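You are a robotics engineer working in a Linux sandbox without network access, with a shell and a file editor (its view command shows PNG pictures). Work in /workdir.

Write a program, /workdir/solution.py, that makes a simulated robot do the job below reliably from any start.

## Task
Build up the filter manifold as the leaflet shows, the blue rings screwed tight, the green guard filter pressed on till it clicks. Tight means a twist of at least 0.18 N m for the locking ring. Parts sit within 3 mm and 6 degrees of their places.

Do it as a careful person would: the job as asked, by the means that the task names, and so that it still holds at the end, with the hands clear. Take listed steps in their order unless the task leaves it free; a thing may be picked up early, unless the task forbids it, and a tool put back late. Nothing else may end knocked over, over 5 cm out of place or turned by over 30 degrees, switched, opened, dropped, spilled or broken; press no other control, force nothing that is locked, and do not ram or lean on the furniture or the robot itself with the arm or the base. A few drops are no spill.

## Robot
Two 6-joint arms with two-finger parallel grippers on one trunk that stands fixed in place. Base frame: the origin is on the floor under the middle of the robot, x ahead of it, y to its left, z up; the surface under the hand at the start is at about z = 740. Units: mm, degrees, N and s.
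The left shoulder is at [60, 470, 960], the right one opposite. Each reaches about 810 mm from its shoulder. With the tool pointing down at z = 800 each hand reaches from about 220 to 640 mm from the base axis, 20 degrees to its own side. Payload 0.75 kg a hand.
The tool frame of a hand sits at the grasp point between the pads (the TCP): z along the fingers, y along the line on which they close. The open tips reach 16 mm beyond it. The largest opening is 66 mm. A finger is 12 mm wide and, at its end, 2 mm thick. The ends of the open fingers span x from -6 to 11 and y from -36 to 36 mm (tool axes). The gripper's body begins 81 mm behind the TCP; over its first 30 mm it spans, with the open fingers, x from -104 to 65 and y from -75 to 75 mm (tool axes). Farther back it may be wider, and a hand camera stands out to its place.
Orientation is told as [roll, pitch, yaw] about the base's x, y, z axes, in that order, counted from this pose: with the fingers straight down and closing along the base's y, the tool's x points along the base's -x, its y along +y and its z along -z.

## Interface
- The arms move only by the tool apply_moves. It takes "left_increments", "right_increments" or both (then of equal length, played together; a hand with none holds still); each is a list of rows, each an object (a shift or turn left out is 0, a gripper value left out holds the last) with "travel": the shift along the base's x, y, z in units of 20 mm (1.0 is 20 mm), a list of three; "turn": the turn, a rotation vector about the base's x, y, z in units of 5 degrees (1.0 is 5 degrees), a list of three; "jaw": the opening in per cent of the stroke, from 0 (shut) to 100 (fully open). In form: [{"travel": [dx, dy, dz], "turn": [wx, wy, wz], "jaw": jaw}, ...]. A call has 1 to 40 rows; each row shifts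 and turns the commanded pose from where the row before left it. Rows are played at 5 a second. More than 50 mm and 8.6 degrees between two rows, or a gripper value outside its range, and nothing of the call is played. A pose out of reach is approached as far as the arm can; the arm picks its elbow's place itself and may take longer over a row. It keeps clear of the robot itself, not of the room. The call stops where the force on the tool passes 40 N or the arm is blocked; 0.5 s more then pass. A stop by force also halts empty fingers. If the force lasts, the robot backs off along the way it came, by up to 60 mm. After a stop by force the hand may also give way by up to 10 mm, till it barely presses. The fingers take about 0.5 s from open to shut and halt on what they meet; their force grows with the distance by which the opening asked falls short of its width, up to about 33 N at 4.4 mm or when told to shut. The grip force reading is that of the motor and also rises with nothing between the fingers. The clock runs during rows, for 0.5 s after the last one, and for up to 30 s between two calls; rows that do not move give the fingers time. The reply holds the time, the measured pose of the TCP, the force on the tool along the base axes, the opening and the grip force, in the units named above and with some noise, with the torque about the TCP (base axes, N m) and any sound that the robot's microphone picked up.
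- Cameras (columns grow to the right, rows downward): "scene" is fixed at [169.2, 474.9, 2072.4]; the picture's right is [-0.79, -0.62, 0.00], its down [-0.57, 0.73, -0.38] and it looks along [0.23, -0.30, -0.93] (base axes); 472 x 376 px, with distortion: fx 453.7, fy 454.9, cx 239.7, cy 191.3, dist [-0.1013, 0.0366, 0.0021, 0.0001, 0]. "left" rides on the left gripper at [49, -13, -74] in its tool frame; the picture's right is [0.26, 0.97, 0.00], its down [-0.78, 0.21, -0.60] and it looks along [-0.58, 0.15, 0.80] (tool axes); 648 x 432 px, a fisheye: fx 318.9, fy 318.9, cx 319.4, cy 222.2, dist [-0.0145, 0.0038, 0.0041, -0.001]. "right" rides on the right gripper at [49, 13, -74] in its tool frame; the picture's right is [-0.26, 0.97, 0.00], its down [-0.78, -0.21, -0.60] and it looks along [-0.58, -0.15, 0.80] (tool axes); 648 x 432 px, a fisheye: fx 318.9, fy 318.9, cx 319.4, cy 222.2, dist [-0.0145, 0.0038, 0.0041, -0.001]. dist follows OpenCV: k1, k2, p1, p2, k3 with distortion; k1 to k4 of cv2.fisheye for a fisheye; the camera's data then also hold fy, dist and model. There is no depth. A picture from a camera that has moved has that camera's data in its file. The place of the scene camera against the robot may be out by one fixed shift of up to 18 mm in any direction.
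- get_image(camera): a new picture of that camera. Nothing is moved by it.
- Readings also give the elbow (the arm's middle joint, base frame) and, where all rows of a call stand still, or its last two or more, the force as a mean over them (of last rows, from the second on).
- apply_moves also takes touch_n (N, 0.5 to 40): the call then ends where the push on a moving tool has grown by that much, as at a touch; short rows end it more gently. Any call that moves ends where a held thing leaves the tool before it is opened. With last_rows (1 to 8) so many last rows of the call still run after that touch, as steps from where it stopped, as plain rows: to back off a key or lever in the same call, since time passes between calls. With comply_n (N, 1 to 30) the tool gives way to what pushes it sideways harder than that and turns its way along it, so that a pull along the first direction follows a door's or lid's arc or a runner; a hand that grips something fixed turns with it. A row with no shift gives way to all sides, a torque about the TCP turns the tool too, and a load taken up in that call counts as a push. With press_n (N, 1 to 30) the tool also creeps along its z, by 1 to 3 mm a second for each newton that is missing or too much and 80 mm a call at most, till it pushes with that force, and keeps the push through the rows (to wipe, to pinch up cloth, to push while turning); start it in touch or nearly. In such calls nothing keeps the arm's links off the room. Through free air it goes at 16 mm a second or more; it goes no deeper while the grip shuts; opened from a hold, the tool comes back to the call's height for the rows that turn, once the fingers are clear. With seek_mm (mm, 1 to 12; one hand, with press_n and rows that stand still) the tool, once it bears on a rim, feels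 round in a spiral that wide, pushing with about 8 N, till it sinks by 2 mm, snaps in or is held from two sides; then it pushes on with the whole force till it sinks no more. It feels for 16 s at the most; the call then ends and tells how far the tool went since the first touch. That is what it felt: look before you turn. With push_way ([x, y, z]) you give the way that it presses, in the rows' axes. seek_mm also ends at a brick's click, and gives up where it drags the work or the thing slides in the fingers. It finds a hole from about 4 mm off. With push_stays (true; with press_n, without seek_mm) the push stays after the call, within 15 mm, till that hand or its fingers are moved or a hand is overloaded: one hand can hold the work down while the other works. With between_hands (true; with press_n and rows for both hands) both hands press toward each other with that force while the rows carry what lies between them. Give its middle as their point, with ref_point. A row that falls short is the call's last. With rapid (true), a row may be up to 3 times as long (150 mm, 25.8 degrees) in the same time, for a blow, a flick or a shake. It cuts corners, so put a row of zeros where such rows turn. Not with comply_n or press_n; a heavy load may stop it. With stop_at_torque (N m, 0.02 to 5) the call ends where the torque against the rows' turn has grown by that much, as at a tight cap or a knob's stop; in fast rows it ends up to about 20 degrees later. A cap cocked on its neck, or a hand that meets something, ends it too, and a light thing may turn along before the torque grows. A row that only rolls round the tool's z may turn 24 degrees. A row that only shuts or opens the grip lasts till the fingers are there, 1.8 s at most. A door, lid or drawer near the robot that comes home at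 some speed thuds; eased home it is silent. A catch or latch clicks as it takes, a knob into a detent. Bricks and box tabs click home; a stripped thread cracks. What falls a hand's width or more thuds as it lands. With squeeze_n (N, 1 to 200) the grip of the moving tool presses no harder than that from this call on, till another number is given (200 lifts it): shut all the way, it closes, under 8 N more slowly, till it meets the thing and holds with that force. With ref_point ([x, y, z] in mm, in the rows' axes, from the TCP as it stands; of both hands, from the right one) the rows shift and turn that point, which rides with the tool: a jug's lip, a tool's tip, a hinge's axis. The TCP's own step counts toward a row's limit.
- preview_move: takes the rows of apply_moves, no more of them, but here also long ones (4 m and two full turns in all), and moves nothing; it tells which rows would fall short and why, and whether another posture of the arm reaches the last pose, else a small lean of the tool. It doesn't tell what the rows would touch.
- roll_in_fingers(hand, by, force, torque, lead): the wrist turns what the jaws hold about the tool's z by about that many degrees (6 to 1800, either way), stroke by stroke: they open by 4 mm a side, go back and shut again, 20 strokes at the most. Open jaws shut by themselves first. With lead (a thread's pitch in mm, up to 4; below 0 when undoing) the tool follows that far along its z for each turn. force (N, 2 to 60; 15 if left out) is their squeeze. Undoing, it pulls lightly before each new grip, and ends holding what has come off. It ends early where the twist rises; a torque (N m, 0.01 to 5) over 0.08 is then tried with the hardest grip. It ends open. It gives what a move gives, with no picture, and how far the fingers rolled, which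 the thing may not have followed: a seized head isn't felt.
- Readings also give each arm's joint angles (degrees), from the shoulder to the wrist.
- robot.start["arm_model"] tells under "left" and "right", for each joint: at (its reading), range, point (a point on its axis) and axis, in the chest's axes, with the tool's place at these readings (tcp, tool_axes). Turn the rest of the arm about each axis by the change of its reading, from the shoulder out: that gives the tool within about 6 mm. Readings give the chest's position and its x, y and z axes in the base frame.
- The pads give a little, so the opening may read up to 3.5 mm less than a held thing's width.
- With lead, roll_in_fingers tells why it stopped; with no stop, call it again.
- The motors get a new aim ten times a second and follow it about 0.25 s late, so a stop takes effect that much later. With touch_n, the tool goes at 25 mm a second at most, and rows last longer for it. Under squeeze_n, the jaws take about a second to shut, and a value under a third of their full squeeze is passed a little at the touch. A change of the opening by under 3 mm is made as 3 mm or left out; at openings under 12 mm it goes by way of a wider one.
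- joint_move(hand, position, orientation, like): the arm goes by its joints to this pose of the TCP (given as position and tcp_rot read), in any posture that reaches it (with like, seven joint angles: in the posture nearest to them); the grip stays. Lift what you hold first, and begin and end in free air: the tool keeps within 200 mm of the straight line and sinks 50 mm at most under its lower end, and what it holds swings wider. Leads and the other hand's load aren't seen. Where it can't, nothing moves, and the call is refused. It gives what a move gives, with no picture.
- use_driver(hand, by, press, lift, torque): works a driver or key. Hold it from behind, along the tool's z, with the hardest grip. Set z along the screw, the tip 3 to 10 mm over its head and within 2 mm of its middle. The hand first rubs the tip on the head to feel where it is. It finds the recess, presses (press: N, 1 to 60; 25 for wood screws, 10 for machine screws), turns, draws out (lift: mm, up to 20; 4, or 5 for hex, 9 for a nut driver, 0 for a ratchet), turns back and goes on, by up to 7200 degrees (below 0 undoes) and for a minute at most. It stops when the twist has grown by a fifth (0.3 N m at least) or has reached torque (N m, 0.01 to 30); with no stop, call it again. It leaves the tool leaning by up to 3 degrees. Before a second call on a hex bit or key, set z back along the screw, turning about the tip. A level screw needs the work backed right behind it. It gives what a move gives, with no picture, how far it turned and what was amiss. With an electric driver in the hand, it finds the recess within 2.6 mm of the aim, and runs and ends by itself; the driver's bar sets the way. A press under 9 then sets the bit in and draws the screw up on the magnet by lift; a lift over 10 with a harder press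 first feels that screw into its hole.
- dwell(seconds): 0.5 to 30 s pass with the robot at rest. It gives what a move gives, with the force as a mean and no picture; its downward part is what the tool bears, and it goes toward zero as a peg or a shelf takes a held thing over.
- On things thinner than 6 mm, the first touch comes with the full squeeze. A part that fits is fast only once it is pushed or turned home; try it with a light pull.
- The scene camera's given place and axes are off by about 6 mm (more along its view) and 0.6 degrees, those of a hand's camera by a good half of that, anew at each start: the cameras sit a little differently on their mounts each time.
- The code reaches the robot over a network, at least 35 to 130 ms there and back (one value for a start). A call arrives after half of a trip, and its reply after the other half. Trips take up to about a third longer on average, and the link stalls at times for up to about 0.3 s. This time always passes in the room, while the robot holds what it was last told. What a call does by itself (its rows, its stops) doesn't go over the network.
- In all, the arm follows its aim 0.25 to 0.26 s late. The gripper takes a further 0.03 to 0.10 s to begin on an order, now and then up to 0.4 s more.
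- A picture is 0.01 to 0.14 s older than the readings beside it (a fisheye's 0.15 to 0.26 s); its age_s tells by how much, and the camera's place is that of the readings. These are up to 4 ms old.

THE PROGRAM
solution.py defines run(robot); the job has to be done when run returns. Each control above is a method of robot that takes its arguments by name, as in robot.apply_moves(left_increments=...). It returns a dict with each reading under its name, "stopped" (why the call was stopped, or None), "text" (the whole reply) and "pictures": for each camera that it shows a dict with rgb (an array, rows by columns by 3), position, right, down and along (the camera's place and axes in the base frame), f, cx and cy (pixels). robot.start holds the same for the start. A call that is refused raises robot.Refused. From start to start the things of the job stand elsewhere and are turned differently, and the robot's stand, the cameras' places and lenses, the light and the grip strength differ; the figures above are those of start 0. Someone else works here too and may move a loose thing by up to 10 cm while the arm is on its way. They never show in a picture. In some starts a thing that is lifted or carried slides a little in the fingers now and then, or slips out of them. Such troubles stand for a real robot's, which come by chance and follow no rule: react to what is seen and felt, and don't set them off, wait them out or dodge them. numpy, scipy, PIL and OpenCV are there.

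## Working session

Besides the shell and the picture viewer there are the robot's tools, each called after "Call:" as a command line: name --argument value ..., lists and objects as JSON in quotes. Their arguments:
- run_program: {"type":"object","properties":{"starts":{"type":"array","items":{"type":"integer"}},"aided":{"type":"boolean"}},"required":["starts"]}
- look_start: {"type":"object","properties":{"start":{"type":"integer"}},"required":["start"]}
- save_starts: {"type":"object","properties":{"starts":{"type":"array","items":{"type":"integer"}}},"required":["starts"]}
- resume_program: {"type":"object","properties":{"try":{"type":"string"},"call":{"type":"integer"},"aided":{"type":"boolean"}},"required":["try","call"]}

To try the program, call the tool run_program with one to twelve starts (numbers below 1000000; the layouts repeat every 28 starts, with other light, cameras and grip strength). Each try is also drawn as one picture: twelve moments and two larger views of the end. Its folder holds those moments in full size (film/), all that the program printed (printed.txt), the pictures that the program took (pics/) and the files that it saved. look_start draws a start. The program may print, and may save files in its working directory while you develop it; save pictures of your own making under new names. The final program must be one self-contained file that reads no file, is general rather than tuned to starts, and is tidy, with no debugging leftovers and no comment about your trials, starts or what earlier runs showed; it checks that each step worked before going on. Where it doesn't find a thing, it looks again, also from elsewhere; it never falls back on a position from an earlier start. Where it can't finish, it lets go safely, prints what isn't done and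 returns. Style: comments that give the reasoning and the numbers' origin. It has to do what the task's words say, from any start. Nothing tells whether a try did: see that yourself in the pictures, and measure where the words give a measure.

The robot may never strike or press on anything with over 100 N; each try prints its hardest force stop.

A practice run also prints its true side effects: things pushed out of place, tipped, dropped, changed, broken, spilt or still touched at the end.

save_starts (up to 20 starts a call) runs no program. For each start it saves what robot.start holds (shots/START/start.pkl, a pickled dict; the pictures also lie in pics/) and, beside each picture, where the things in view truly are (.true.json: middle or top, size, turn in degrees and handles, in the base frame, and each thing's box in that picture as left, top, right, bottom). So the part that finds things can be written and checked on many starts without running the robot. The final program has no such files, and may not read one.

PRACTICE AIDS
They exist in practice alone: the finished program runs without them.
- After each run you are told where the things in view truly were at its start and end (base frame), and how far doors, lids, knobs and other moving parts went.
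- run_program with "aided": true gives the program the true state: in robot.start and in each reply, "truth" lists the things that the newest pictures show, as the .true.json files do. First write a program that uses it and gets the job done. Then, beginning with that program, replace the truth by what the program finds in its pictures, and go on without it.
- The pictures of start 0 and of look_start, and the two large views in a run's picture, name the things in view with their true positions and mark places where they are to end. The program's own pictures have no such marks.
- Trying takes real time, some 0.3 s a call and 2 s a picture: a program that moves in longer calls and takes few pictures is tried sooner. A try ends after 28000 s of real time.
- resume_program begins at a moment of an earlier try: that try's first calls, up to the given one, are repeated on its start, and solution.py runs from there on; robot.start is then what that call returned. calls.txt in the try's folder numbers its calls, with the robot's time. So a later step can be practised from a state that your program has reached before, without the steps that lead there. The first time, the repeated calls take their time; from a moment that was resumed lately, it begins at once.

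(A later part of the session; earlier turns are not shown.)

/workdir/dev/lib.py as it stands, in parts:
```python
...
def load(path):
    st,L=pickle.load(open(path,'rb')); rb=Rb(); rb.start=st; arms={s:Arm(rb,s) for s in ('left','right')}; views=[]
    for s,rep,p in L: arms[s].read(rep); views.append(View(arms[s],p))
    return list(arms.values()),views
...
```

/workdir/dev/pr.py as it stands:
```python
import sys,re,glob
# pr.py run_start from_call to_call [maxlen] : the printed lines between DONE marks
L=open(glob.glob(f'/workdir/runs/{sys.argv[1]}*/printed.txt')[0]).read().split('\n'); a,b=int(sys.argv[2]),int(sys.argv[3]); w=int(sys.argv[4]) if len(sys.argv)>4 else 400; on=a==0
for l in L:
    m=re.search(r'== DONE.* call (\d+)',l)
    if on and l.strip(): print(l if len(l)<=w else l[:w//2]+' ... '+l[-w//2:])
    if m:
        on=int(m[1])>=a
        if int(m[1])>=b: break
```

```bash
cd /workdir/dev; python3 pr.py 043_start59 640 900 330 | head -80; cat lib.py
```

```text
PLAN ring left [354.1 401.1 748.6] slant 7 cost 2.5 [435.4  41.4 740.9]
hover [-0.6  0.  -0.2] deg 0.4 0.75
(-1.4 0.8 12.9|-2)(-0.8 0.0 3.7|-1)(-1.4 0.0 0.0|0)shut [-1.1  0.3  0.6] 57.80
inspect [-0.3  0.3  0.2] deg 0.1 0.71 w 57.80
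inspect [-0.6  0.2  0.2] deg 0.9 0.73 w 57.80
 sight funnel [ 0.5 -1.  -0.6] deg 0.7 0.73 158
(0.3 0.7 19.3|-8)(-0.6 0.3 4.7|-9)(0.4 -0.2 2.0|-8)(-0.7 -0.1 -1.7|-8) >(-0.7 -0.1 5.8|-8)(-0.2 -0.1 2.5|-8)(-0.1 -0.1 -0.1|-7) >(0.5 -0.3 50.1|-7)(0.2 -0.3 41.1|-7)(-1.2 -0.3 30.3|-7)(-3.0 -0.4 17.7|-7)(-3.0 -0.0 7.1|-6)(-1.4 0.0 1.8|-0)(-1.2 0.0 1.8|2) >end [-1.1  0.1  0.3] {'None'}
 sight funnel [-2.7  2.   0.9] deg 0.3 0.80 182
PLACED ring [ 0.8 -0.4 -0.7] deg 1.0 0.79 126 1
== DONE fetch ring call 678 t 1015.5 cpu 105
STROKES left slant 1 120.00 6.84
hover [ 0.4  0.5 -0.3] deg 0.5 0.73
(-2.0 -1.0 8.2|-8)(-1.6 0.1 2.6|-7)(-0.5 -0.1 1.8|-5)(-0.8 -0.1 1.7|-4)(-0.3 -0.1 1.6|-3)(0.0 -0.1 1.6|-3)(0.0 -0.1 1.6|-2)(0.0 -0.1 1.5|-2)(0.0 -0.1 1.5|-2)(0.0 -0.1 1.4|-3)(0.0 -0.1 1.9|-3)(0.0 -0.1 1.9|-2)(0.3 -0.1 1.3|-4) stroke [ 0.3 -0.4  1. ] 57.80 [-0.4 -0.1 -0.1] [-14.    0.4   8.5]
(-5.1 0.5 -8.9|-7)(-0.1 0.1 -1.3|-1) stroke [ 0.4 -0.6 -0.2] 57.80 [-0.3 -0.6 -1.4] [-15.6   0.7   7.5]
(1.9 -0.4 11.4|-0)(-0.4 -1.0 0.4|-7) stroke [-0.6 -1.2 -0.2] 57.80 [ 0.2 -1.  -1.8] [-13.   -0.6  11. ]
(-0.2 2.0 3.3|-0)(-0.5 -1.6 1.4|-1)(0.3 -1.2 0.6|-0) stroke [ 0.5 -1.3  0.6] 58.30 [-0.2 -0.8 -0.4] [-14.8   0.1  10.1]
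(-1.5 1.2 -8.1|-8)(-0.6 1.3 -1.6|-6) stroke [-0.4 -0.6 -1. ] 57.80 [-0.2 -0.  -2.2] [-12.9  -0.6   8. ]
(-2.7 2.4 -6.3|-6)(-1.2 -0.2 -3.2|-4)(-1.1 0.1 -2.2|-4) stroke [-1.   0.  -2.1] 57.50 [-0.4 -0.6 -3.3] [-11.6  -0.8   5.4]
trying again: out of the left arm's reach
STROKES left slant 1 120.00 6.80
hover [-0.2 -0.7 -1. ] deg 0.3 0.69
(-2.9 1.0 9.3|-9)(-0.4 0.1 5.2|-5)(-0.2 -0.1 1.0|-4)(-0.3 -0.1 1.5|-4) stroke [-0.3 -0.3  1.5] 57.80 [0.2 3.1 1.8] [-4.5 -0.3  3.6]
(-1.0 2.2 -9.0|-7)(0.3 1.2 -1.2|-5) stroke [0.9 0.3 0. ] 57.80 [-0.6  3.3  0.2] [-12.5   1.3   4.7]
(-1.9 2.2 -8.8|-7)(2.1 0.4 1.2|-3)(0.7 0.3 3.5|-5)(1.1 0.4 1.7|-7)(-1.0 0.4 -3.5|-9)(-1.1 0.5 -3.3|-7)(-1.0 0.4 -3.0|-6)(-0.7 0.3 -2.6|-7)(0.7 0.3 0.7|-4) stroke [0.7 0.  1.1] 58.10 [-0.3  2.7  1.3] [-0.8 -0.3  9. ]
(-1.5 1.8 -6.2|-6)(1.0 -0.1 -0.5|-3) stroke [ 1.1  0.  -0.3] 58.30 [0.3 2.1 0.5] [-12.7   0.3   4.5]
(-0.3 1.6 -8.5|-7)(1.0 1.0 0.3|-6) stroke [1.2 0.7 0.9] 57.50 [1.6 2.  1.1] [19.  -0.9 12.5]
(4.4 -6.4 7.6|2)(4.5 -6.0 7.6|1)(2.9 -4.1 8.2|-2)(3.1 -3.4 8.2|0)(2.6 -2.4 8.4|-1)(1.6 -1.7 8.6|1)(1.8 -1.7 8.2|2)(3.1 -2.2 7.8|4)(3.7 -2.4 7.3|6)(1.4 -1.4 8.0|4)(1.3 -1.0 8.2|3)(1.6 -0.3 8.4|4)(1.2 -0.2 8.5|2)(1.3 0.2 8.6|4) stroke [ 2.3  1.6 10. ] 50.00trying again: the fingers missed the ring
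STROKES left slant 1 120.00 6.65
hover [ 1.2 -0.3 -0.8] deg 1.2 0.71
(-0.1 1.3 13.2|0)(-0.2 0.7 4.6|-0)(0.0 0.7 2.4|-1)(-0.1 0.6 2.1|-0)(-0.1 0.7 1.9|-0)(-0.1 0.5 1.7|-0)(-0.3 0.5 1.5|-1)(-0.3 0.5 2.0|-1)(-0.4 0.4 1.8|-0)(-0.5 0.4 1.6|-1)(-1.5 0.5 0.6|1)(-0.3 0.1 1.8|-1)(-0.2 0.1 1.7|-2)(-0.2 0.1 1.6|-1)(0.3 0.0 1.5|-1) stroke [0.4 0.3 1.4] 57.80 [0.  0.7 1.6] [10.7  0.5 13.2]
(3.5 -9.9 6.2|0)(3.6 -8.8 6.2|2)(3.0 -4.7 7.8|-1)(3.3 -3.8 7.7|1)(3.0 -3.4 7.7|0)(2.4 -2.8 7.9|2)(2.2 -2.5 7.8|2)(0.4 16.5 3.4|-1)(0.2 11.0 2.9|-1)(-0.3 6.2 2.4|0)(-0.8 4.5 1.4|-2)(-0.6 1.8 0.6|1)(0.6 0.9 2.5|-1)(1.2 -0.0 1.7|0) stroke [-0.6  0.5  1.9] 57.80 [0.6 0.9 2.2] [-14.1  -0.4   8.7]
(5.0 -5.3 7.6|0)(3.2 -4.6 7.9|-4)(2.6 -4.3 8.1|-3)(1.6 -3.3 8.5|-1)(2.2 -3.5 8.1|1)(2.3 -3.5 7.6|2)(2.6 -3.7 7.2|3)(3.7 -4.0 6.8|4)(3.1 -3.9 7.0|3)(2.8 -3.6 7.0|3)(2.4 -3.4 7.2|5)(0.7 -2.5 7.7|4)(0.8 -1.8 8.0|4)(0.9 -1.2 8.4|4) stroke [1.1 0.8 9.9] 49.70trying again: the fingers missed the ring
STROKES left slant 0 120.00 7.58
hover [ 0.2 -0.5 -0.8] deg 0.7 0.70
(-2.2 1.1 8.5|-9)(-0.1 0.8 3.6|-5)(-0.4 0.7 1.5|-5)(-0.1 -0.3 1.3|-4)(-0.1 -0.3 1.8|-4)(-0.1 -0.3 1.9|-2)(0.2 -0.3 1.9|-3)(0.2 -0.3 1.9|-4)(0.2 -0.3 1.9|-4)(0.1 -0.2 ... 0.0 -0.2 1.8|-5)(0.0 -0.2 1.8|-4)(0.0 -0.2 1.8|-4)(0.0 -0.2 1.9|-4)(0.3 -0.1 1.9|-3)(0.3 -0.1 1.8|-4) stroke [ 0.2 -0.6  1.9] 57.80 [-2.2 -0.5  1.9] [-6.7  0.   8. ]
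(-2.8 1.2 -10.5|-8)(-0.9 -0.8 -1.8|-5) stroke [ 0.2 -1.7  2.5] 58.10 [-2.1 -0.5 -0.9] [ 6.4 -1.2 13.1]
(-3.5 2.0 -15.8|-7)(-1.0 0.1 -5.2|-6)(0.0 -0.1 -1.0|-4) stroke [ 0.3 -0.4  1.3] 57.80 [-2.8 -0.7 -0.9] [-7.6 -0.3 11.4]
(-1.3 1.1 -9.4|-8)(-0.3 0.9 -2.0|-6) stroke [ 0.  -1.2 -0. ] 57.20 [-2.  -0.1 -0.3] [-15.8  -0.5   5.1]
(-1.0 1.9 -12.3|-7)(1.1 1.2 -1.1|-5)(1.1 0.8 1.6|-5)(-0.4 0.2 -1.9|-10) stroke [-0.5 -0.5 -1.2] 58.10 [-2.1 -0.4 -1.6] [ 1.4 -0.4  7.3]
(-2.6 2.5 -13.4|-7)(-1.1 0.1 -6.1|-5)(-0.9 0.3 -2.5|-5) stroke [ 0.1 -1.5 -1.1] 58.10 [-4.  -1.7 -1.3] [-15.8  -0.8   3.4]
trying again: out of the left arm's reach
STROKES left slant 1 105.00 7.35
Traceback (most recent call last):
  File "solution.py", line 2437, in run
    try: work(B); stand_clear(B)
         ~~~~^^^
  File "solution.py", line 2302, in work
    step[0](bench, *step[1:])
    ~~~~~~~^^^^^^^^^^^^^^^^^^
  File "solution.py", line 2110, in run_down
    reach_for(bench, arm, ring, R)
    ~~~~~~~~~^^^^^^^^^^^^^^^^^^^^^
  File "solution.py", line 1660, in reach_for
    found = spot(thing, view, bench.things(thing), 9)
  File "solution.py", line 1635, in spot
    return locate(thing, [view], others, turns, level_grid(reach, reach / 9),
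  File "solution.py", line 779, in locate
    scores, rivals = slide(guesses, views, shifts, max(1, round(0.45 * spacing))), [thing.copy()]
                                                          ~~~~~^^^^^^^^^^^^^^^^
ValueError: cannot convert float NaN to integer
import glob,pickle,time,sys,json,os
sys.path.insert(0,'/workdir/dev')
for f in sorted(glob.glob('/workdir/dev/src/[0-9]*.py')): exec(compile(open(f).read(),f,'exec'))
np.set_printoptions(precision=2,suppress=True,linewidth=200)
class Rb: pass
def load(path):
    st,L=pickle.load(open(path,'rb')); rb=Rb(); rb.start=st; arms={s:Arm(rb,s) for s in ('left','right')}; views=[]
    for s,rep,p in L: arms[s].read(rep); views.append(View(arms[s],p))
    return list(arms.values()),views
def truth(k):
    T={}
    for f in glob.glob(f'/workdir/shots/{k%28}/pics/*.true.json'):
        for e in json.load(open(f))['things']: T[tuple(e['centre'])]=e
    return [(e['name'].split()[-1].replace('disc','frit'),np.array(e['centre']),e.get('tilt')) for e in T.values()]
def draw(v,things=(),s=1,blocks=(),flip=True):
    im=cv2.resize(v.rgb[...,::-1],None,fx=s,fy=s,interpolation=cv2.INTER_CUBIC)
    def dots(U,col):
        for u in U: cv2.circle(im,tuple(np.round(((u+.5)*s-.5)*16).astype(int)),10,col,-1,shift=4)
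    for t in things:
        m=v.match(t,list(things)+list(blocks),2)
        if m: dots(v.project(m[0]),(0,255,255) if t.kind not in('lid','frit','funnel') else (255,0,255))
    for b in blocks:
        c=b.corners; on=np.abs(c@b.planes[:,:3].T+b.planes[:,3])<.05
        for i in range(len(c)):
            for j in range(i):
                if (on[i]&on[j]).sum()>=2:
                    X=np.linspace(c[i],c[j],int(np.linalg.norm(c[i]-c[j])/3)+2); X=X[v.shows(X)]; dots(v.project(X),(0,255,0))
    return im[::-1,::-1].copy() if flip else im
def sheet(ims,n,path='/tmp/a.png'):
    ims=list(ims); ims+=[ims[0]*0]*(-len(ims)%n); cv2.imwrite(path,np.vstack([np.hstack(ims[i:i+n]) for i in range(0,len(ims),n)]))
def loadcal(k,name='cal'):
    arms,views=load(f'/workdir/runs/011_start{k}/log.pkl'); E,S=pickle.load(open(f'/tmp/{name}{k}.pkl','rb'))[:2]
    for a,(e,x) in zip(arms,E): a.error,a.expected=e,x
    for v,s in zip(views,S): v.slack=s; v.place()
    return arms,views
exec(open('/workdir/dev/d_state.py').read())
def bench(k,run='033'):
    d=f'/workdir/runs/{run}_start{k}/'; arms,views=load(d+'log.pkl'); E,S=pickle.load(open(d+'cal.pkl','rb'))
    B=restore(Bench(arms[0].robot),pickle.load(open(d+'ck_survey.pkl','rb'))[1]); m=dict(zip(arms,B.arms))
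    for v,s in zip(views,S): v.arm=m[v.arm]; v.slack=s; v.place()
    return B,views
LOGS=[32,33,36,37,39,40,43,44,46,47,49,50]

def picture(path):
    p=json.load(open(path[:-4]+'.json')); p['rgb']=cv2.imread(path)[...,::-1].copy(); return p
def blank():
    rb=Rb(); rb.start=pickle.load(open('/workdir/shots/0/start.pkl','rb')); return Bench(rb)
def note(*a,end='\n'): pass
def shot(*a): pass
def looks(run):
    """yields (call, caller, bench, view) lazily: list of thunks"""
    d=glob.glob(f'/workdir/runs/{run}*')[0]; L=[]
    with open(d+'/looks.pkl','rb') as f:
        while True:
            try: L.append(pickle.load(f))
            except EOFError: break
    pics=sorted(p for p in glob.glob(d+'/pics/*.png')); pics=sorted(pics,key=lambda p:int(os.path.basename(p).split('_')[0]))[-len(L):]
    def get(i):
        n,cam,caller,D=L[i]; B=restore(blank(),D); arm=B.arms[cam=='right']; return B,arm,View(arm,picture(pics[i]))
    return [(n,caller,D,functools.partial(get,i)) for i,(n,cam,caller,D) in enumerate(L)]
def crop(v,things,centre,half=60,s=4,others=(),dots=True):
    u=v.project(centre); M=np.array([[-s,0,s*(u[0]+half)],[0,-s,s*(u[1]+half)]],float)
    im=cv2.warpAffine(v.rgb[...,::-1].copy(),M,(int(2*half*s),int(2*half*s)),flags=cv2.INTER_CUBIC)
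    for t in things if dots else ():
        m=v.match(t,list(things)+list(others),2)
        if m:
            for p in v.project(m[0])@M[:,:2].T+M[:,2]: cv2.circle(im,tuple(np.round(p*16).astype(int)),16,(0,255,255) if t.kind not in('lid','frit','funnel') else (255,0,255),-1,shift=4)
    return im
```

```bash
cd /workdir/dev; cat d_run.py d_state.py build.py; python3 - <<'E'
import pickle,numpy as np
st=pickle.load(open('/workdir/shots/0/start.pkl','rb'))
for j in st['arm_model']['left']['joints'] if 'joints' in st['arm_model']['left'] else st['arm_model']['left'].items(): print(j)
E
```

```text
import sys
np.set_printoptions(precision=1,suppress=True,linewidth=200)
class Proxy:
    def __init__(s,robot,n=0): s.r=robot; s.n=n; s.start=robot.start; s.Refused=robot.Refused; s.t=0; s.log=[]; s.B=None
    def __getattr__(s,k):
        f=getattr(s.r,k)
        def g(**kw):
            if k=='get_image' and s.B is not None and s.B.origin is not None: pickle.dump((s.n+1,kw['camera'],sys._getframe(2).f_code.co_name,dump(s.B)),open('looks.pkl','ab'))
            rep=f(**kw); s.n+=1; s.t=rep.get('time',s.t); s.log.append((s.n,k,kw,{a:b for a,b in rep.items() if a not in('pictures','text')})); return rep
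        return g
def checkpoint(B,name):
    B.arms[0].read(B.robot.dwell(seconds=0.5)); pickle.dump((B.robot.n,dump(B)),open(f'ck_{name}.pkl','wb')); print('CHECK',name,B.robot.n,'t',B.robot.t,'cpu %.0f'%time.process_time())
def begin(robot):
    if STATE:
        n,D=pickle.loads(zlib.decompress(base64.b64decode(STATE))); return restore(Bench(Proxy(robot,n)),D)
    return Bench(Proxy(robot))
def draw(v,things=(),others=(),s=2):
    im=cv2.resize(v.rgb[...,::-1],None,fx=s,fy=s,interpolation=cv2.INTER_CUBIC)
    for t in things:
        m=v.match(t,list(things)+list(others),2)
        if m:
            for u in v.project(m[0]): cv2.circle(im,tuple(np.round(((u+.5)*s-.5)*16).astype(int)),12,(0,255,255) if t.kind not in('lid','frit','funnel') else (255,0,255),-1,shift=4)
    return im[::-1,::-1].copy()
def shot(B,v,things,name):
    cv2.imwrite(f'v{B.robot.n:04d}_{name}.jpg',draw(v,things,B.things()))
def tell(arm,tag=''):
    r=arm.reply; s=arm.side; txt=r['text']; i=txt.find('time:')
    print('  ',tag,'p',arm.tool()[0],'F',np.array(r[s+'_contact_force']),'T',r[s+'_ft_torque'],'w',arm.width,r[s+'_gripper_force'],r['stopped'],{k:v for k,v in r.items() if not k.startswith(('left','right','chest','text','time','pictures','stopped','truth'))},txt[:i].replace('\n',' ')[:400])
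def rel(arm,d):
    s=arm.sideways(); return np.array([d@np.cross(s,UP),d@s,d[2]])
def say(arm,off,point): print('(%.1f %.1f %.1f|%.0f)'%(*rel(arm,-off),arm.bearing()),end='')
def note(*a,end='\n'):
    f=lambda x:'%.2f'%x if isinstance(x,(float,np.floating)) else '['+' '.join(map(f,x))+']' if isinstance(x,list) else str(x)
    print(*map(f,a),end=end)
def progress(B,step):
    if B.robot.n==B.robot.__dict__.get('last'): return
    B.robot.last=B.robot.n
    pickle.dump(B.robot.log,open('calls.pkl','wb'))
    pickle.dump((B.robot.n,dump(B)),open(f'ck_{B.robot.n}.pkl','wb')); print('== DONE',step[0].__name__,*[a for a in step[1:] if isinstance(a,str)],'call',B.robot.n,'t',B.robot.t,'cpu %.0f'%time.process_time(),flush=True)
import pickle,time,base64,zlib
def dump(B):
    T=lambda t:(t.kind,t.foot,t.axis,{k:v for k,v in t.__dict__.items() if k not in('shape',)})
    return dict(arms=[{k:(T(v) if isinstance(v,Thing) else v) for k,v in a.__dict__.items() if k not in('robot','reply','other','sounds')} for a in B.arms],solids=[b.corners for b in B.solids],walls=[b.corners for b in B.walls],
        stacks=[[T(t) for t in s] for s in B.stacks],loose=[T(t) for t in B.loose],units=B.units,unchecked=[B.stacks.index(s) for s in B.unchecked],lost=B.lost,scene=B.scene,origin=B.origin,frame=B.frame,working=None if B.working is None else B.arms.index(B.working))
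def restore(B,D):
    def T(e):
        t=Thing(*e[:3]); t.__dict__.update(e[3]); return t
    for a,d in zip(B.arms,D['arms']):
        a.__dict__.update(d)
        if a.load is not None: a.load=T(a.load)
    B.solids=[Block(c) for c in D['solids']]; B.walls=[Block(c) for c in D['walls']]; B.stacks=[[T(t) for t in s] for s in D['stacks']]; B.loose=[T(t) for t in D['loose']]
    B.unchecked=[B.stacks[i] for i in D.get('unchecked',[])]; B.lost=D.get('lost',[]); B.scene=D.get('scene')
    B.units=D.get('units',0); B.origin,B.frame=D['origin'],D['frame']; B.working=None if D['working'] is None else B.arms[D['working']]
    return B
"""build.py main.py [checkpoint.pkl] | build.py final"""
import sys,glob,base64,zlib,pickle
D='/workdir/dev/'
parts=[open(f).read() for f in sorted(glob.glob(D+'src/[0-9]*.py'))]
if sys.argv[1]=='final': parts=[''.join(l for l in p.splitlines(True) if not l.rstrip().endswith('#D')) for p in parts]
else:
    state=''
    if len(sys.argv)>2:
        raw=open(sys.argv[2],'rb').read(); state=base64.b64encode(zlib.compress(raw)).decode(); print('call',pickle.loads(raw)[0])
    parts+=[f'STATE={state!r}',open(D+'d_state.py').read(),open(D+'d_run.py').read(),open(D+sys.argv[1]).read()]
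open('/workdir/solution.py','w').write('\n\n'.join(p.rstrip('\n')+'\n' for p in parts))
('at', [34.68, 16.27, 0.0, 80.16, -0.04, 84.44, 34.47])
('range', [[-175.0, 175.0], [-104.0, 70.0], [0.0, 0.0], [2.0, 178.0], [-175.0, 175.0], [-105.0, 126.0], [-175.0, 175.0]])
('point', [[60.0, 470.0, -48.0], [60.0, 470.0, 0.0], [60.0, 470.0, 0.0], [176.1, 389.6, 271.3], [339.6, 276.6, 248.9], [421.3, 220.0, 237.7], [420.0, 221.0, 133.0]])
('axis', [[0.0, 0.0, -1.0], [0.569, 0.8223, 0.0], [0.0, 0.0, 0.0], [0.569, 0.8223, 0.0], [-0.8172, 0.5654, 0.112], [0.5691, 0.8223, 0.0007], [0.012, -0.0091, 0.9999]])
('slides', [False, False, False, False, False, False, False])
('tcp', [419.0, 221.8, 38.0])
('tool_axes', [[-0.9999, 0.0029, 0.0112], [0.003, 1.0, 0.0091], [-0.0112, 0.0091, -0.9999]])
```

```bash
cd /workdir/dev; cat > calls.py <<'E'
import sys,glob,pickle,numpy as np
np.set_printoptions(precision=1,suppress=True,linewidth=220)
L=pickle.load(open(glob.glob(f'/workdir/runs/{sys.argv[1]}*/calls.pkl')[0],'rb')); a,b=int(sys.argv[2]),int(sys.argv[3])
cmd={}
for n,k,kw,rep in L:
    if n==a-1:
        for s in('left','right'): cmd[s]=np.array(rep[s+'_position'])
    if a<=n<=b:
        if k!='apply_moves': print(n,k,kw); continue
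        s='left' if 'left_increments' in kw else 'right'; rows=kw[s+'_increments']
        d=sum(np.array(r.get('travel',[0,0,0]))*20. for r in rows); t=sum(np.array(r.get('turn',[0,0,0]))*5. for r in rows)
        cmd[s]=cmd[s]+d; p=np.array(rep[s+'_position'])
        print(n,s[0],len(rows),'d',d,'t',t.round(),'jaw',rows[0].get('jaw') and round(rows[0]['jaw']),'p',p,'c-p',cmd[s]-p,'F',np.array(rep[s+'_contact_force']).round(),'q',np.array(rep[s+'_joint angles'])[[0,1,3,4,5,6]],'w',rep[s+'_gripper_width'],rep['stopped'] or '',rep.get('heard') or '')
E
python3 calls.py 043_start59 680 712
```

```text
680 get_image {'camera': 'left'}
681 l 7 d [  1.    0.5 -48.6] t [-3. -2. -0.] jaw None p [437.2  48.3 875. ] c-p [ 1.8 -1.7 10. ] F [ 16. -19.   0.] q [ 49.5  49.5  47.2  -3.7  83.  157.9] w 65.9  
682 l 1 d [  1.    0.2 -10.3] t [0. 0. 0.] jaw None p [438.2  48.8 869.4] c-p [ 1.8 -2.   5.3] F [ 12. -14.  -0.] q [ 49.4  49.4  48.5  -3.7  81.4 157.9] w 65.9  
683 l 1 d [-0.2 -1.3 -4.6] t [0. 0. 0.] jaw None p [438.8  47.9 868.6] c-p [ 1.  -2.4  1.5] F [ 10. -11.   1.] q [ 49.4  49.4  48.7  -3.7  80.9 158.1] w 65.9  
684 l 1 d [ 0.5  0.1 -1.9] t [0. 0. 0.] jaw None p [438.6  48.1 868.5] c-p [ 1.7 -2.5 -0.3] F [-0. -0. -1.] q [ 49.4  49.4  48.7  -3.6  80.9 158.1] w 65.9  
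685 l 1 d [ 0.2 -0.1 -1.5] t [0. 0. 0.] jaw None p [438.9  47.7 868.4] c-p [ 1.6 -2.2 -1.7] F [ 2. -1.  1.] q [ 49.4  49.4  48.7  -3.6  80.8 158.1] w 65.9  
686 l 1 d [ 0.1 -0.1 -0.4] t [0. 0. 0.] jaw None p [439.1  47.5 868.4] c-p [ 1.5 -2.1 -2.1] F [ 1. -1.  0.] q [ 49.4  49.4  48.7  -3.6  80.7 158.1] w 65.9  
687 l 1 d [-0.2  0.   0.2] t [0. 0. 0.] jaw None p [439.1  47.5 868.4] c-p [ 1.3 -2.1 -1.9] F [ 1. -2.  2.] q [ 49.4  49.4  48.8  -3.6  80.7 158.1] w 65.9  
688 l 1 d [0. 0. 0.] t [0. 0. 0.] jaw None p [439.1  47.5 868.3] c-p [ 1.3 -2.1 -1.8] F [0. 0. 1.] q [ 49.4  49.4  48.8  -3.6  80.7 158.1] w 65.9  
689 l 1 d [ 0.4 -0.4 -0.1] t [0. 0. 0.] jaw None p [439.1  47.5 868.3] c-p [ 1.7 -2.5 -1.9] F [ 0. -0.  2.] q [ 49.4  49.4  48.8  -3.6  80.7 158.1] w 65.9  
690 l 1 d [ 0.  -0.1  0.2] t [0. 0. 0.] jaw None p [439.1  47.5 868.2] c-p [ 1.7 -2.6 -1.6] F [ 1. -1.  0.] q [ 49.4  49.4  48.8  -3.6  80.7 158.1] w 65.9  
691 l 1 d [-0.2  0.7  0.4] t [0. 0. 0.] jaw None p [439.1  47.5 868.2] c-p [ 1.5 -1.9 -1.2] F [-2.  2.  0.] q [ 49.4  49.4  48.8  -3.6  80.7 158.1] w 65.9  
692 l 1 d [ 0.   0.  -0.5] t [0. 0. 0.] jaw None p [439.3  47.3 867.6] c-p [ 1.3 -1.7 -1.1] F [ 7. -9.  1.] q [ 49.3  49.4  48.9  -3.6  80.5 158.1] w 65.9  
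693 l 1 d [0. 0. 0.] t [0. 0. 0.] jaw 0.0 p [439.   47.1 867.3] c-p [ 1.6 -1.5 -0.8] F [ 11. -12.   5.] q [ 49.4  49.2  49.2  -3.5  80.1 158.1] w 57.8  
694 l 26 d [  0.8  -0.2 -19.6] t [   2.   10. -120.] jaw None p [443.5  44.2 865.5] c-p [ -2.1   1.2 -18.6] F [-9. 11.  8.] q [48.1 57.  34.7 -0.2 91.4 36.6] w 57.8  
695 l 3 d [ 3.9 -4.3 21.5] t [-1.  1.  1.] jaw None p [443.5  42.8 870.4] c-p [ 1.8 -1.7 -2. ] F [-14.  14.  -3.] q [ 47.8  62.7  22.6   0.7 100.2  36.5] w 57.5  
696 l 1 d [0. 0. 0.] t [0. 0. 0.] jaw 100 p [444.1  42.  873.3] c-p [ 1.2 -0.9 -4.9] F [-9. 10.  0.] q [ 47.8  64.8  17.9   0.9 102.9  36.5] w 65.9  
697 l 27 d [-6.2  5.9 -3.3] t [ -5.  -7. 119.] jaw None p [436.5  51.7 856.7] c-p [ 2.6 -4.7  8.4] F [-2.  3. -5.] q [ 49.   50.2  49.4  -2.9  80.8 157.3] w 65.9  
698 l 2 d [ 1.1 -3.3 -2.8] t [0. 0. 0.] jaw None p [439.4  47.8 864.2] c-p [ 0.8 -4.1 -1.9] F [-10.  12.  -2.] q [ 49.1  50.2  47.9  -2.9  81.3 157.3] w 65.9  
699 l 1 d [0. 0. 0.] t [0. 0. 0.] jaw 0.0 p [439.1  47.  865.3] c-p [ 1.1 -3.3 -3. ] F [ 1. -0.  2.] q [ 49.1  50.2  47.8  -2.8  81.4 157.3] w 57.8  
700 l 25 d [  1.7   2.4 -16.6] t [   2.    9. -120.] jaw None p [443.3  43.8 863.4] c-p [ -1.4   2.3 -17.7] F [-10.  12.   8.] q [48.  57.4 34.2  0.2 91.7 36.5] w 57.5  
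701 l 3 d [ 3.8 -4.7 20.1] t [-1.  2.  1.] jaw None p [443.8  42.5 868.1] c-p [ 1.9 -1.1 -2.3] F [-12.  13.  -3.] q [ 47.6  63.7  21.1   1.5 100.8  36.5] w 57.5  
702 l 1 d [0. 0. 0.] t [0. 0. 0.] jaw 100 p [444.2  42.9 870.1] c-p [ 1.5 -1.5 -4.3] F [-6.  6.  2.] q [ 47.4  63.7  20.7   1.9 101.2  36.4] w 65.9  
703 l 27 d [-4.4  3.6 -0.6] t [ -4.  -7. 119.] jaw None p [445.3  42.2 875.1] c-p [-4.   2.8 -9.9] F [-9.  9. -0.] q [ 47.4  64.4  18.3   1.9 102.6  39.5] w 65.9  
704 l 2 d [-0.3  1.5 -0.4] t [0. 0. 0.] jaw None p [443.5  43.5 864.1] c-p [-2.5  3.   0.7] F [ 11. -11.  -0.] q [ 47.4  64.3  20.7   2.1 101.1  39.7] w 65.9  
705 l 1 d [0. 0. 0.] t [0. 0. 0.] jaw 0.0 p [443.2  43.5 863.5] c-p [-2.2  3.   1.3] F [ 7. -8.  1.] q [ 47.4  64.2  21.    2.1 101.   39.7] w 57.8  
706 l 40 d [ -3.5   6.5 -28.8] t [ 5. -6.  6.] jaw None p [442.6  43.6 862.9] c-p [ -5.1   9.4 -26.9] F [-4.  4. 12.] q [48.8 53.  42.8 -2.  84.5 47.3] w 57.8  
707 l 3 d [ 0.  -0.5  0. ] t [  0.   1. -10.] jaw None p [442.7  43.3 862.8] c-p [ -5.2   9.2 -26.8] F [-9.  9. 11.] q [48.7 53.4 42.1 -1.6 85.1 36.9] w 57.8  
708 l 3 d [ 3.2 -5.2 20.2] t [-2. -1.  0.] jaw None p [442.8  43.3 862.9] c-p [-2.1  4.  -6.7] F [ 7. -7.  3.] q [48.6 53.4 42.  -1.4 85.1 36.9] w 57.8  
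709 l 1 d [0. 0. 0.] t [0. 0. 0.] jaw 100 p [443.8  43.7 862.6] c-p [-3.1  3.6 -6.4] F [ 2. -2.  2.] q [48.6 53.4 42.  -1.6 85.1 37. ] w 65.9  
710 l 27 d [-4.3  4.   1.6] t [ -5.  -3. 120.] jaw None p [440.8  48.7 867.7] c-p [-4.4  2.6 -9.9] F [-13.  15.  -1.] q [ 49.4  52.1  43.8  -4.2  85.3 157.6] w 65.9  
711 l 1 d [-3.5 -3.4 -3.2] t [0. 0. 0.] jaw None p [438.   46.5 865.8] c-p [ -5.1   1.4 -11.2] F [-10.  12.  -0.] q [ 49.7  52.3  43.7  -4.2  85.3 158.1] w 65.9  
712 l 1 d [ 3.   2.2 -0.2] t [0. 0. 0.] jaw None p [438.8  46.2 865. ] c-p [ -2.9   3.9 -10.6] F [-10.  11.  -0.] q [ 49.7  52.4  43.7  -4.2  85.1 158.1] w 65.9  
```

```bash
cd /workdir/dev; python3 pr.py 043_start57 700 831 500 | tail -32; python3 calls.py 043_start57 770 831 | cut -c1-200 | awk 'NR%3==0'
```

```text
(0.5 2.1 -6.3|-6)(1.3 0.2 -0.2|-6) stroke [1.8 0.  1.3] 57.20 [ 1.3 -0.7  0.5] [-5.4 -1.6  7.6]
(-0.8 2.4 -6.4|-5)(2.4 0.9 1.5|-4)(1.1 0.3 2.5|-5)(-1.9 0.1 -2.0|-8)(0.6 0.3 0.7|-5) stroke [0.2 0.5 1.8] 57.80 [0.4 1.1 0.3] [-7.4  0.2  6.2]
(1.8 2.0 -9.0|-9)(0.5 -0.3 -3.7|-10)(0.6 0.3 -1.4|-9) stroke [1.3 1.5 2. ] 58.10 [ 0.1  1.4 -2. ] [ 4.  -0.   7.6]
GONE 4.31 0.76 0.75 [437.9 103.5 841.4] [438.  104.1 848.9]
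== DONE run_down call 761 t 1283.5 cpu 146
STROKES left slant 0 90.00 5.89
hover [ 0.3 -1.5  1.1] deg 0.5 0.74
(0.8 0.7 14.1|-0)(-0.8 -2.0 2.3|0)(0.6 0.9 0.4|-1)shut [0.7 0.3 1. ] 57.80
inspect [1.  0.4 0.6] deg 0.4 0.46 w 57.80
LIFT 0.25 0.42
MEET 315.00 8 5.45 7.80 8.56
inspect [0.8 0.4 0.2] deg 0.5 0.47 w 57.80
holder sees [ 0.7 -2.1  0.5] 0.64
holder sees [-0.4 -0.3  0.8] 0.64
holder shut [-0.5  0.2 -0.8] 48.90
[0.09 0.09][0.07 0.17][0.04 0.13][0.10 0.14][0.04 0.15][-0.01 0.11][0.07 0.15][0.20 0.29][0.41 0.44]inspect [ 0.8  0.5 -0.1] deg 0.4 0.44 w 57.50
inspect [ 1.   0.6 -0.3] deg 0.0 0.48 w 57.50
 sight bung [-0.3  0.6  0. ] deg 0.0 0.53 22
(-3.5 -0.4 10.8|-3)(-3.0 -0.1 0.8|-1)(-1.1 -0.1 -0.6|-1)(-0.5 -0.1 -0.1|-1) >(-0.5 -0.1 7.4|-1)(1.0 0.1 6.1|2)inspect [ 1.8  0.9 -0.7] deg 0.3 0.49 w 57.50
trying again: the unit did not go home
PLAN unit left [ 4.7  0.9 14.1] slant 0 cost 0.8 level 0 [438.1 102.  740.2]
inspect [ 1.3  0.9 -0.8] deg 1.0 0.53 w 57.50
 sight bung [-0.7  0.7  0.1] deg 0.0 0.53 30
(-3.1 0.7 10.6|-7)(-0.1 -0.7 6.5|-3)(0.2 -0.7 0.1|-2) >(0.2 -0.7 7.6|-2)(2.4 -0.6 6.2|-0)(2.5 -0.6 6.2|1)inspect [ 1.   0.7 -0.8] deg 0.3 0.52 w 57.50
trying again: the unit did not go home
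PLAN unit left [ 3.9  0.7 14. ] slant 0 cost 0.8 level 0 [438.1 102.  740.2]
inspect [ 1.1  0.6 -0.7] deg 0.1 0.54 w 57.50
 sight bung [0.  0.6 0.2] deg 0.0 0.56 35
(-0.8 -0.9 9.1|-2)(-2.1 -0.9 2.0|-3)(-1.8 -0.4 -1.7|-2)(-1.3 0.4 -2.4|-2)(0.3 0.5 -1.6|-3) >(0.3 0.5 5.9|-3)(-0.3 1.1 -1.0|-5) >(1.2 1.5 25.5|-5)(-0.4 1.3 13.6|-6)(-1.4 1.2 3.2|-4)(-1.0 1.3 2.9|3) >end [-0.9  1.3  1.4] {'None'}
 sight bung [0. 0. 0.] deg 0.0 0.00 0
PLACED unit [-0.2  0.3  0.4] deg 0.8 0.71 233 1
== DONE carry_on call 831 t 1379.0 cpu 150Traceback (most recent call last):
  File "/workdir/dev/calls.py", line 7, in <module>
    for s in('left','right'): cmd[s]=np.array(rep[s+'_position'])
                                              ~~~^^^^^^^^^^^^^^^
KeyError: 'left_position'
```

```bash
cd /workdir/dev; sed -i "s/if n==a-1:/if not cmd and n>=a-1 and 'left_position' in rep:/; s/if a<=n<=b:/if a<=n<=b and cmd:/" calls.py; python3 pr.py 043_start72 1270 1600 400 | tail -52 | uniq | head -48
```

```text
(-0.2 0.4 12.7|-0)(-1.3 0.2 1.5|-1)shut [-1.6  0.1  1.9] 12.40
inspect [-1.9  0.4  1.6] deg 0.3 0.69 w 12.40
inspect [-2.   0.6  1.9] deg 0.2 0.63 w 12.40
 sight unit [-0.1  0.3 -0. ] deg 0.7 0.69 154
(-1.2 -0.1 14.5|-9)(-1.1 -0.0 3.3|-9)(0.1 -0.1 3.1|-7)(-0.8 -0.1 0.3|-8)(-0.4 -0.1 0.4|-4) >(-0.4 -0.1 7.9|-4)(0.3 -0.2 3.8|-5)(0.5 -0.3 0.7|-6)(0.5 -0.2 0.1|-5) >(0.6 -0.2 4.6|-5)(0.8 -0.6 0.6|-2) >end [ 0.8 -0.6 -0.9] {'None'}
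 sight unit [ 0.5 -0.1 -0.1] deg 0.6 0.69 90
PLACED lid [ 0.4 -0.6  0.2] deg 0.5 0.66 156 1
== DONE fetch lid call 1387 t 2349.9 cpu 234
PLAN lid right [ 471.3 -185.1  752.6] slant 30 cost 4.8 [442.9  46.6 740.5]
hover [-0.6  0.3 -0. ] deg 0.6 0.70
(-5.7 -5.1 6.6|1)(-0.8 0.5 3.9|-1)(0.9 0.6 1.3|1)shut [2.3 1.2 2.5] 12.40
inspect [ 1.6 -0.1  1.6] deg 3.8 0.62 w 12.40
inspect [1.4 0.3 1.9] deg 0.1 0.66 w 12.40
 sight unit [-0.7 -0.2 -0.2] deg 0.7 0.77 107
(1.2 1.0 9.8|-8)(-0.3 -0.4 3.3|-8)(-0.8 -0.5 -0.4|-7)(-0.6 -0.5 -0.8|-4) >(-0.6 -0.5 6.7|-4)(0.9 -0.2 3.4|-5)(-0.3 -0.5 -1.7|-4) >(-0.3 -0.6 2.8|-4)(0.6 -0.5 2.3|-2)(-0.4 -0.5 1.5|-1)(-0.1 -0.1 1.2|-2)(-0.6 -0.1 1.3|-1)(-0.7 -0.2 1.3|0)(-1.2 -0.1 1.3|1)(-1.8 -0.1 1.6|1) >end [-1.4  0.1  0.1] {'None'}
 sight unit [-0.2  0.1  0.3] deg 1.2 0.69 126
PLACED lid [ 1.7  0.1 -0.1] deg 3.5 0.56 161 1
== DONE fetch lid call 1415 t 2385.5 cpu 236
PLAN lid left [386.1  24.  752.8] slant 38 cost 7.9 [442.5 146.7 739.8]
hover [-0.2  1.5 -0.7] deg 2.2 0.70
(-0.7 -2.9 10.0|-1)(-1.2 -1.3 1.9|1)(0.9 -0.5 2.1|1)(0.8 -0.4 1.7|-1)(0.8 -0.2 1.6|-0)(0.1 -0.2 1.0|-1)shut [ 0.4 -0.2  1. ] 12.20
inspect [-0.5  0.6  1.3] deg 1.2 0.67 w 12.20
trying again: no clear way for the left arm
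PLAN lid left [ 6.6  0.5 17.3] slant 38 cost 4.5 level 0 [442.5 146.7 739.8]
trying again: no clear way for the left arm
PLAN lid left [ 6.6  0.5 17.3] slant 38 cost 4.5 level 0 [442.5 146.7 739.8]
trying again: no clear way for the left arm
PLAN lid left [ 6.6  0.5 17.3] slant 38 cost 12.2 level 1 [350.  260.  752.5] [0. 0. 1.]
trying again: no clear way for the left arm
PLAN lid left [ 6.6  0.5 17.3] slant 38 cost 12.2 level 1 [350.  260.  752.5] [0. 0. 1.]
trying again: no clear way for the left arm
PLAN lid left [ 6.6  0.5 17.3] slant 38 cost 12.2 level 1 [350.  260.  752.5] [0. 0. 1.]
trying again: no clear way for the left arm
PLAN lid left [ 6.6  0.5 17.3] slant 38 cost 12.2 level 1 [350.  260.  752.5] [0. 0. 1.]
trying again: no clear way for the left arm
PLAN lid left [ 6.6  0.5 17.3] slant 38 cost 12.2 level 1 [350.  260.  752.5] [0. 0. 1.]
trying again: no clear way for the left arm
PLAN lid left [ 6.6  0.5 17.3] slant 38 cost 12.2 level 1 [350.  260.  752.5] [0. 0. 1.]
trying again: no clear way for the left arm
PLAN lid left [ 6.6  0.5 17.3] slant 38 cost 12.2 level 1 [350.  260.  752.5] [0. 0. 1.]
trying again: no clear way for the left arm
PLAN lid left [ 6.6  0.5 17.3] slant 38 cost 12.2 level 1 [350.  260.  752.5] [0. 0. 1.]
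trying again: no clear way for the left arm
PLAN lid left [ 6.6  0.5 17.3] slant 38 cost 12.2 level 1 [350.  260.  752.5] [0. 0. 1.]
trying again: no clear way for the left arm
PLAN lid left [ 6.6  0.5 17.3] slant 38 cost 12.2 level 1 [350.  260.  752.5] [0. 0. 1.]
trying again: no clear way for the left arm
PLAN lid left [ 6.6  0.5 17.3] slant 38 cost 12.2 level 1 [350.  260.  752.5] [0. 0. 1.]
```

```bash
cd /workdir/dev; python3 pr.py 043_start78 880 1200 420 | head -70; ls ../runs/043_start78/v09* ../runs/043_start78/v1* | xargs -n1 basename | tr '\n' ' '
```

```text
PLAN lid right [ 331.4 -153.5  752.5] slant 7 cost 2.1 [387.3  -6.6 740.5]
hover [-0.5  0.2  0.1] deg 1.1 0.81
(-1.4 -0.2 15.6|0)(-0.1 0.4 3.6|0)(0.0 0.5 1.1|-1)shut [1.  0.6 1.3] 12.10
inspect [0.4 0.1 0.7] deg 0.7 0.75 w 12.10
inspect [0.6 0.3 0.4] deg 1.1 0.70 w 12.10
 sight unit [ 0.6  0.3 -0. ] deg 0.6 0.22 140
inspect [0.6 0.4 1. ] deg 0.9 0.71 w 12.10
trying again: the lid did not go home
PLAN lid right [ 4.4  0.4 18.5] slant 7 cost 1.8 level 0 [387.3  -6.6 740.5]
inspect [0.3 0.3 0.8] deg 0.2 0.66 w 12.10
 sight unit [ 0.8 -0.1  0.2] deg 0.4 0.24 135
(-1.5 0.8 10.4|-9)(-1.6 0.0 2.1|-10)(-0.8 -0.1 2.2|-6)(-0.5 -0.2 0.5|-7) >(-0.5 -0.2 8.0|-7)(-0.4 -0.0 2.2|-7)(-0.5 -0.2 -0.5|-7) >(-2.1 -0.1 4.0|-7)(-2.8 0.0 -2.3|-7) >end [-2.8  0.  -3.8] {'None'}
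 sight unit [ 1.1  0.  -0.1] deg 0.9 0.17 157
PLACED lid [-4.   3.4  5.8] deg 13.0 0.18 158 1
 sight unit [ 0.9  0.2 -0.5] deg 0.3 0.19 196
PLACED lid [ 4.5 -1.2 10.5] deg 23.6 0.11 322 2
 sight unit [ 0.4  0.4 -0.5] deg 0.5 0.13 398
PLACED lid [ 3.1 -1.1  9.8] deg 14.6 0.18 424 3
trying again: the lid does not sit right
 sight cup [-0.2  0.6 -0.4] deg 0.0 0.62 69
PLACED bung [ 2.8  0.3 -1.2] deg 4.4 0.50 41 2
 sight bung [ 0.8  1.2 -1. ] deg 0.0 0.43 89
PLACED unit [-1.1 -3.4 -4.2] deg 24.2 0.28 448 2
 sight bung [-0.1  0.4 -0.2] deg 0.0 0.45 90
PLACED unit [-1.  -3.7 -4. ] deg 24.4 0.28 681 2
 sight bung [ 0.1  0.1 -0.2] deg 0.0 0.39 60
PLACED unit [-3.1  0.1  4.1] deg 0.4 0.21 988 3
 sight bung [ 0.3 -0.1 -0.1] deg 0.0 0.37 168
PLACED unit [-0.  0.  0.] deg 0.5 0.15 1332 4
== DONE check_stack call 956 t 1610.9 cpu 184
 sight cup [ 0.8 -0.4 -0.7] deg 0.0 0.52 88
PLACED bung [ 0.1 -0.1 -0.4] deg 3.4 0.68 114 2
 sight bung [0.2 0.3 0.1] deg 0.0 0.61 118
PLACED unit [ 0.2 -0.1  0.3] deg 0.2 0.67 506 2
 sight unit [ 0.7 -1.1 -0.2] deg 0.3 0.69 446
PLACED lid [-4.5  4.4 -2. ] deg 1.9 0.24 283 2
== DONE check_stack call 960 t 1618.7 cpu 186
HUNT [lid unit]
hunted []
== DONE hunt call 1009 t 1722.7 cpu 250
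PLAN unit right [240.1 -18.3 769.3] slant -98 cost 11.1 level 2 [ 390.  -260.   774.2] [-0.4  0.8  0.5]
hover [ 0.5 -0.4  0.7] deg 0.5 0.63
(-1.0 -1.5 10.4|0)(-0.3 2.1 4.8|-1)(0.8 1.8 2.9|-0)(0.7 -0.1 2.5|-7)(-1.5 -0.2 -0.2|-3)(0.7 -0.1 1.5|-0)(0.4 0.1 1.6|-3)(0.5 0.2 1.7|-0)(0.7 0.2 1.7|-1)(0.4 0.3 0.3|-1)shut [0.6 0.2 0.5] 57.40
inspect [0.2 0.7 0.8] deg 0.8 0.58 w 57.40
inspect [0.7 1.5 0.6] deg 0.3 0.62 w 57.40
(1.4 1.8 21.4|-3)(0.3 0.1 17.5|-4)(-1.5 0.1 10.9|-2)(-2.8 2.5 7.4|2)(-3.4 3.6 4.2|5)(-3.1 4.2 2.9|7)(-1.8 4.4 2.9|6)left [-14.8   8.3   0.3] 0.25
trying again: the unit did not stay where it was put
HUNT [unit]
hunted []
== DONE hunt call 1045 t 1803.0 cpu 284
PLAN unit right [ 382.8 -254.6  769.7] slant 30 cost 3.4 [387.1  -6.  740.2]
hover [-0.2 -0.5 -0. ] deg 0.2 0.59
(2.5 6.9 9.9|-1)(0.0 0.2 4.3|1)(1.6 0.1 1.1|-1)(1.4 -0.2 2.0|-2)(-1.2 -0.0 0.4|-5)shut [-1.5  0.   0.6] 57.40
inspect [-1.1 -0.9 -0.4] deg 0.9 0.62 w 57.40
inspect [-0.8 -0.3  0. ] deg 0.6 0.62 w 57.40
 sight bung [-0.1 -0.4 -0.3] deg 0.0 0.18 55
(3.1 -1.2 16.8|-0)(7.5 -2.2 14.7|4)(8.0 -2.3 14.3|4)(7.8 -2.1 14.2|4)(7.1 -2.1 14.2|5)(3.7 -2.0 14.4|2)(4.3 -2.2 14.3|4)(2.0 -2.2 14.1|0)(2.2 -2.1 14.0|4)(-0.6 -0.8 15.7|-0)(5.3 -2.0 13.4|3)(5.7 -1.7 13.2|3)(5.8 -0.5 12.9|2)(6.0 -0.2 12.8|3) >(6.0 0.0 20.2|3)(5.9 0.5 20.4|0)(3.4 0.5 20.3|1)inspect [-1.2 -0.4 -0.1] deg 9.4 0.63 w 57.40
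trying again: the unit did not go home
PLAN unit right [ 3.1 -0.4 14.4] slant 22 cost 0.7 level 0 [387.1  -6.  740.2]
inspect [-1.2 -0.1 -0.4] deg 0.5 0.68 w 57.40
 sight bung [-0.   0.3 -0. ] deg 0.0 0.27 59
(7.9 2.9 30.9|8)(2.0 2.7 31.1|1)(11.0 1.8 30.6|13)(-12.4 -2.8 5.0|-6)(-0.1 -3.2 7.9|-2)(-0.2 -0.6 4.9|-2)(-0.0 -0.0 1.7|-4)(-0.8 0.1 0.5|-2)(0.3 0.3 0.6|-3) >(0.3 0.3 8.1|-3)(-2.4 -0.4 1.0|-3)(-1.7 -0.4 -2.5|-2) >(-3.2 -0.4 24.0|-2)(-1.6 0.0 14.7|-1)(0.7 0.9 6.3|-2)(2.0 1.2 2.7|1)(2.3 1.6 1.9|2) >end [2.8 1.6 0.1] {'None'}
 sight bung [-0.3  0.4 -0.2] deg 0.0 0.47 38
PLACED unit [-0.7 -0.1  0.4] deg 0.5 0.16 322 1
 sight bung [-0.   0.1 -0.2] deg 0.0 0.42 65
PLACED unit [-2.9  1.9  6.2] deg 23.6 0.22 569 2
 sight bung [-0.4  0.  -0.3] deg 0.0 0.36 177
PLACED unit [-3.3  2.   6.3] deg 23.5 0.19 899 3
trying again: the unit does not sit right
 sight cup [ 0.3 -0.8  0.8] deg 0.0 0.60 48
v0902_unit_over.jpg v0918_unit_placed.jpg v0920_lid_hover.jpg v0926_lid_held.jpg v0928_lid_over.jpg v0933_lid_over.jpg v0944_lid_placed.jpg v0946_lid_placed.jpg v0948_lid_placed.jpg v0952_bung_placed.jpg v0952_unit_placed.jpg v0954_unit_placed.jpg v0956_unit_placed.jpg v0960_bung_placed.jpg v0960_lid_placed.jpg v0960_unit_placed.jpg v1012_unit_hover.jpg v1025_unit_held.jpg v1039_unit_down.jpg v1047_unit_hover.jpg v1055_unit_held.jpg v1057_unit_over.jpg v1080_unit_over.jpg v1100_unit_placed.jpg v1102_unit_placed.jpg v1104_unit_placed.jpg v1108_bung_placed.jpg v1110_bung_placed.jpg v1112_bung_placed.jpg v1116_bung_placed.jpg v1116_unit_placed.jpg 
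```

```bash
cd /workdir/dev; cat vs.py; python3 - <<'E'
import cv2,numpy as np
d='/workdir/runs/043_start78/'
ims=[cv2.resize(cv2.imread(d+n),(648,432)) for n in ('v0918_unit_placed.jpg','v0920_lid_hover.jpg','v0928_lid_over.jpg','v0944_lid_placed.jpg')]
cv2.imwrite('/tmp/a.png',np.vstack([np.hstack(ims[:2]),np.hstack(ims[2:])]))
E
python3 calls.py 043_start78 914 930 | cut -c1-230
```

```text
import sys,glob,cv2,numpy as np
d=sys.argv[1]; fs=[f for f in sorted(glob.glob(f'/workdir/runs/{d}*/v*.jpg')) if len(sys.argv)<3 or any(a in f for a in sys.argv[2].split(','))]
if len(sys.argv)>3: fs=eval('fs['+sys.argv[3]+']')
ims=[]
for f in fs:
    im=cv2.imread(f)[200:864,290:1010]; im=cv2.resize(im,None,fx=.6,fy=.6,interpolation=cv2.INTER_AREA); cv2.putText(im,f.split('/')[-1][1:-4],(3,14),0,.5,(0,255,0),1); ims.append(im)
n=min(4,len(ims)); ims+=[ims[0]*0]*(-len(ims)%n); cv2.imwrite('/tmp/a.png',np.vstack([np.hstack(ims[i:i+n]) for i in range(0,len(ims),n)]))
914 r 1 d [ 1.1  1.3 -1. ] t [0. 0. 0.] jaw None p [388.4  -7.8 864.5] c-p [ 0.7  0.8 -0.9] F [ -8. -11.   9.] q [53.7 38.8 70.5  3.3 56.5 -2.8] w 57.7  
915 r 3 d [ 2.5  2.  16.2] t [ 1. -1. -0.] jaw None p [388.3  -7.4 865. ] c-p [ 3.3  2.4 14.8] F [ 1.  2. -1.] q [53.7 38.8 70.2  3.2 56.8 -2.5] w 57.7  
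916 r 1 d [0. 0. 0.] t [0. 0. 0.] jaw 100 p [388.2  -7.3 865.1] c-p [ 3.4  2.3 14.7] F [-1.  0. -1.] q [53.7 38.8 70.2  3.3 56.8 -2.5] w 66.0  
917 r 12 d [-10.1 -12.7  63.5] t [-0.  0.  0.] jaw 100 p [379.8 -17.7 928.3] c-p [ 1.7  0.  15. ] F [ 3.  5. -2.] q [53.7 32.3 69.3  3.3 64.2 -2.5] w 66.0  
918 get_image {'camera': 'right'}
919 r 8 d [ -51.2 -139.4  -95.5] t [ -5.   5. -10.] jaw 48 p [ 328.6 -158.9  839. ] c-p [1.7 1.8 8.8] F [ 3.  2. -2.] q [ 48.3  18.3 110.9   2.7  42.9   2.1] w 31.0  
920 get_image {'camera': 'right'}
921 r 7 d [  4.9   5.8 -61. ] t [-0. -1.  0.] jaw None p [ 333.3 -153.4  785.7] c-p [1.9 2.1 1.1] F [-2. -2.  4.] q [ 48.5  25.9 111.4   2.8  33.9   1.2] w 31.0  
922 r 2 d [  1.9   2.9 -10.8] t [0. 0. 0.] jaw None p [ 333.9 -152.1  773.7] c-p [3.2 3.7 2.3] F [-5. -5.  4.] q [ 48.5  27.9 111.    2.8  32.8   1.3] w 31.0  
923 r 1 d [ 1.1 -0.8 -3. ] t [0. 0. 0.] jaw None p [ 334.  -152.   771.1] c-p [4.2 2.8 1.9] F [-4. -3.  3.] q [ 48.5  28.3 111.    2.8  32.3   1.3] w 31.0  
924 r 1 d [0. 0. 0.] t [0. 0. 0.] jaw 0.0 p [ 334.6 -151.2  770.8] c-p [3.6 2.  2.2] F [-4. -4.  2.] q [ 48.5  28.4 110.8   2.8  32.3   1.3] w 12.1  
925 r 9 d [-2.6 -0.3 48.4] t [0. 0. 0.] jaw None p [ 331.6 -152.5  812. ] c-p [4.  3.  9.4] F [ 0.  0. -4.] q [ 48.6  22.5 110.4   2.8  38.9   0.9] w 12.1  
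926 get_image {'camera': 'right'}
927 r 15 d [ 54.6 144.8 167.1] t [-1. -1. 12.] jaw None p [390.7  -4.3 981.2] c-p [-0.5 -0.4  7.3] F [-11. -15.  -6.] q [53.5 43.2 39.   3.3 90.6 -3.1] w 12.1  
928 get_image {'camera': 'right'}
929 r 1 d [1.2 0.2 4.5] t [ 1. -0. -0.] jaw None p [391.4  -2.7 981.4] c-p [ 0.  -1.8 11.6] F [5. 7. 3.] q [53.5 43.2 38.9  3.4 90.2 -3.1] w 12.1  
930 r 4 d [0.7 1.6 0.4] t [ 0. -0.  0.] jaw None p [392.   -1.7 981.6] c-p [ 0.1 -1.2 11.8] F [4. 7. 2.] q [53.5 43.2 39.   3.5 89.8 -3.1] w 12.1  
```

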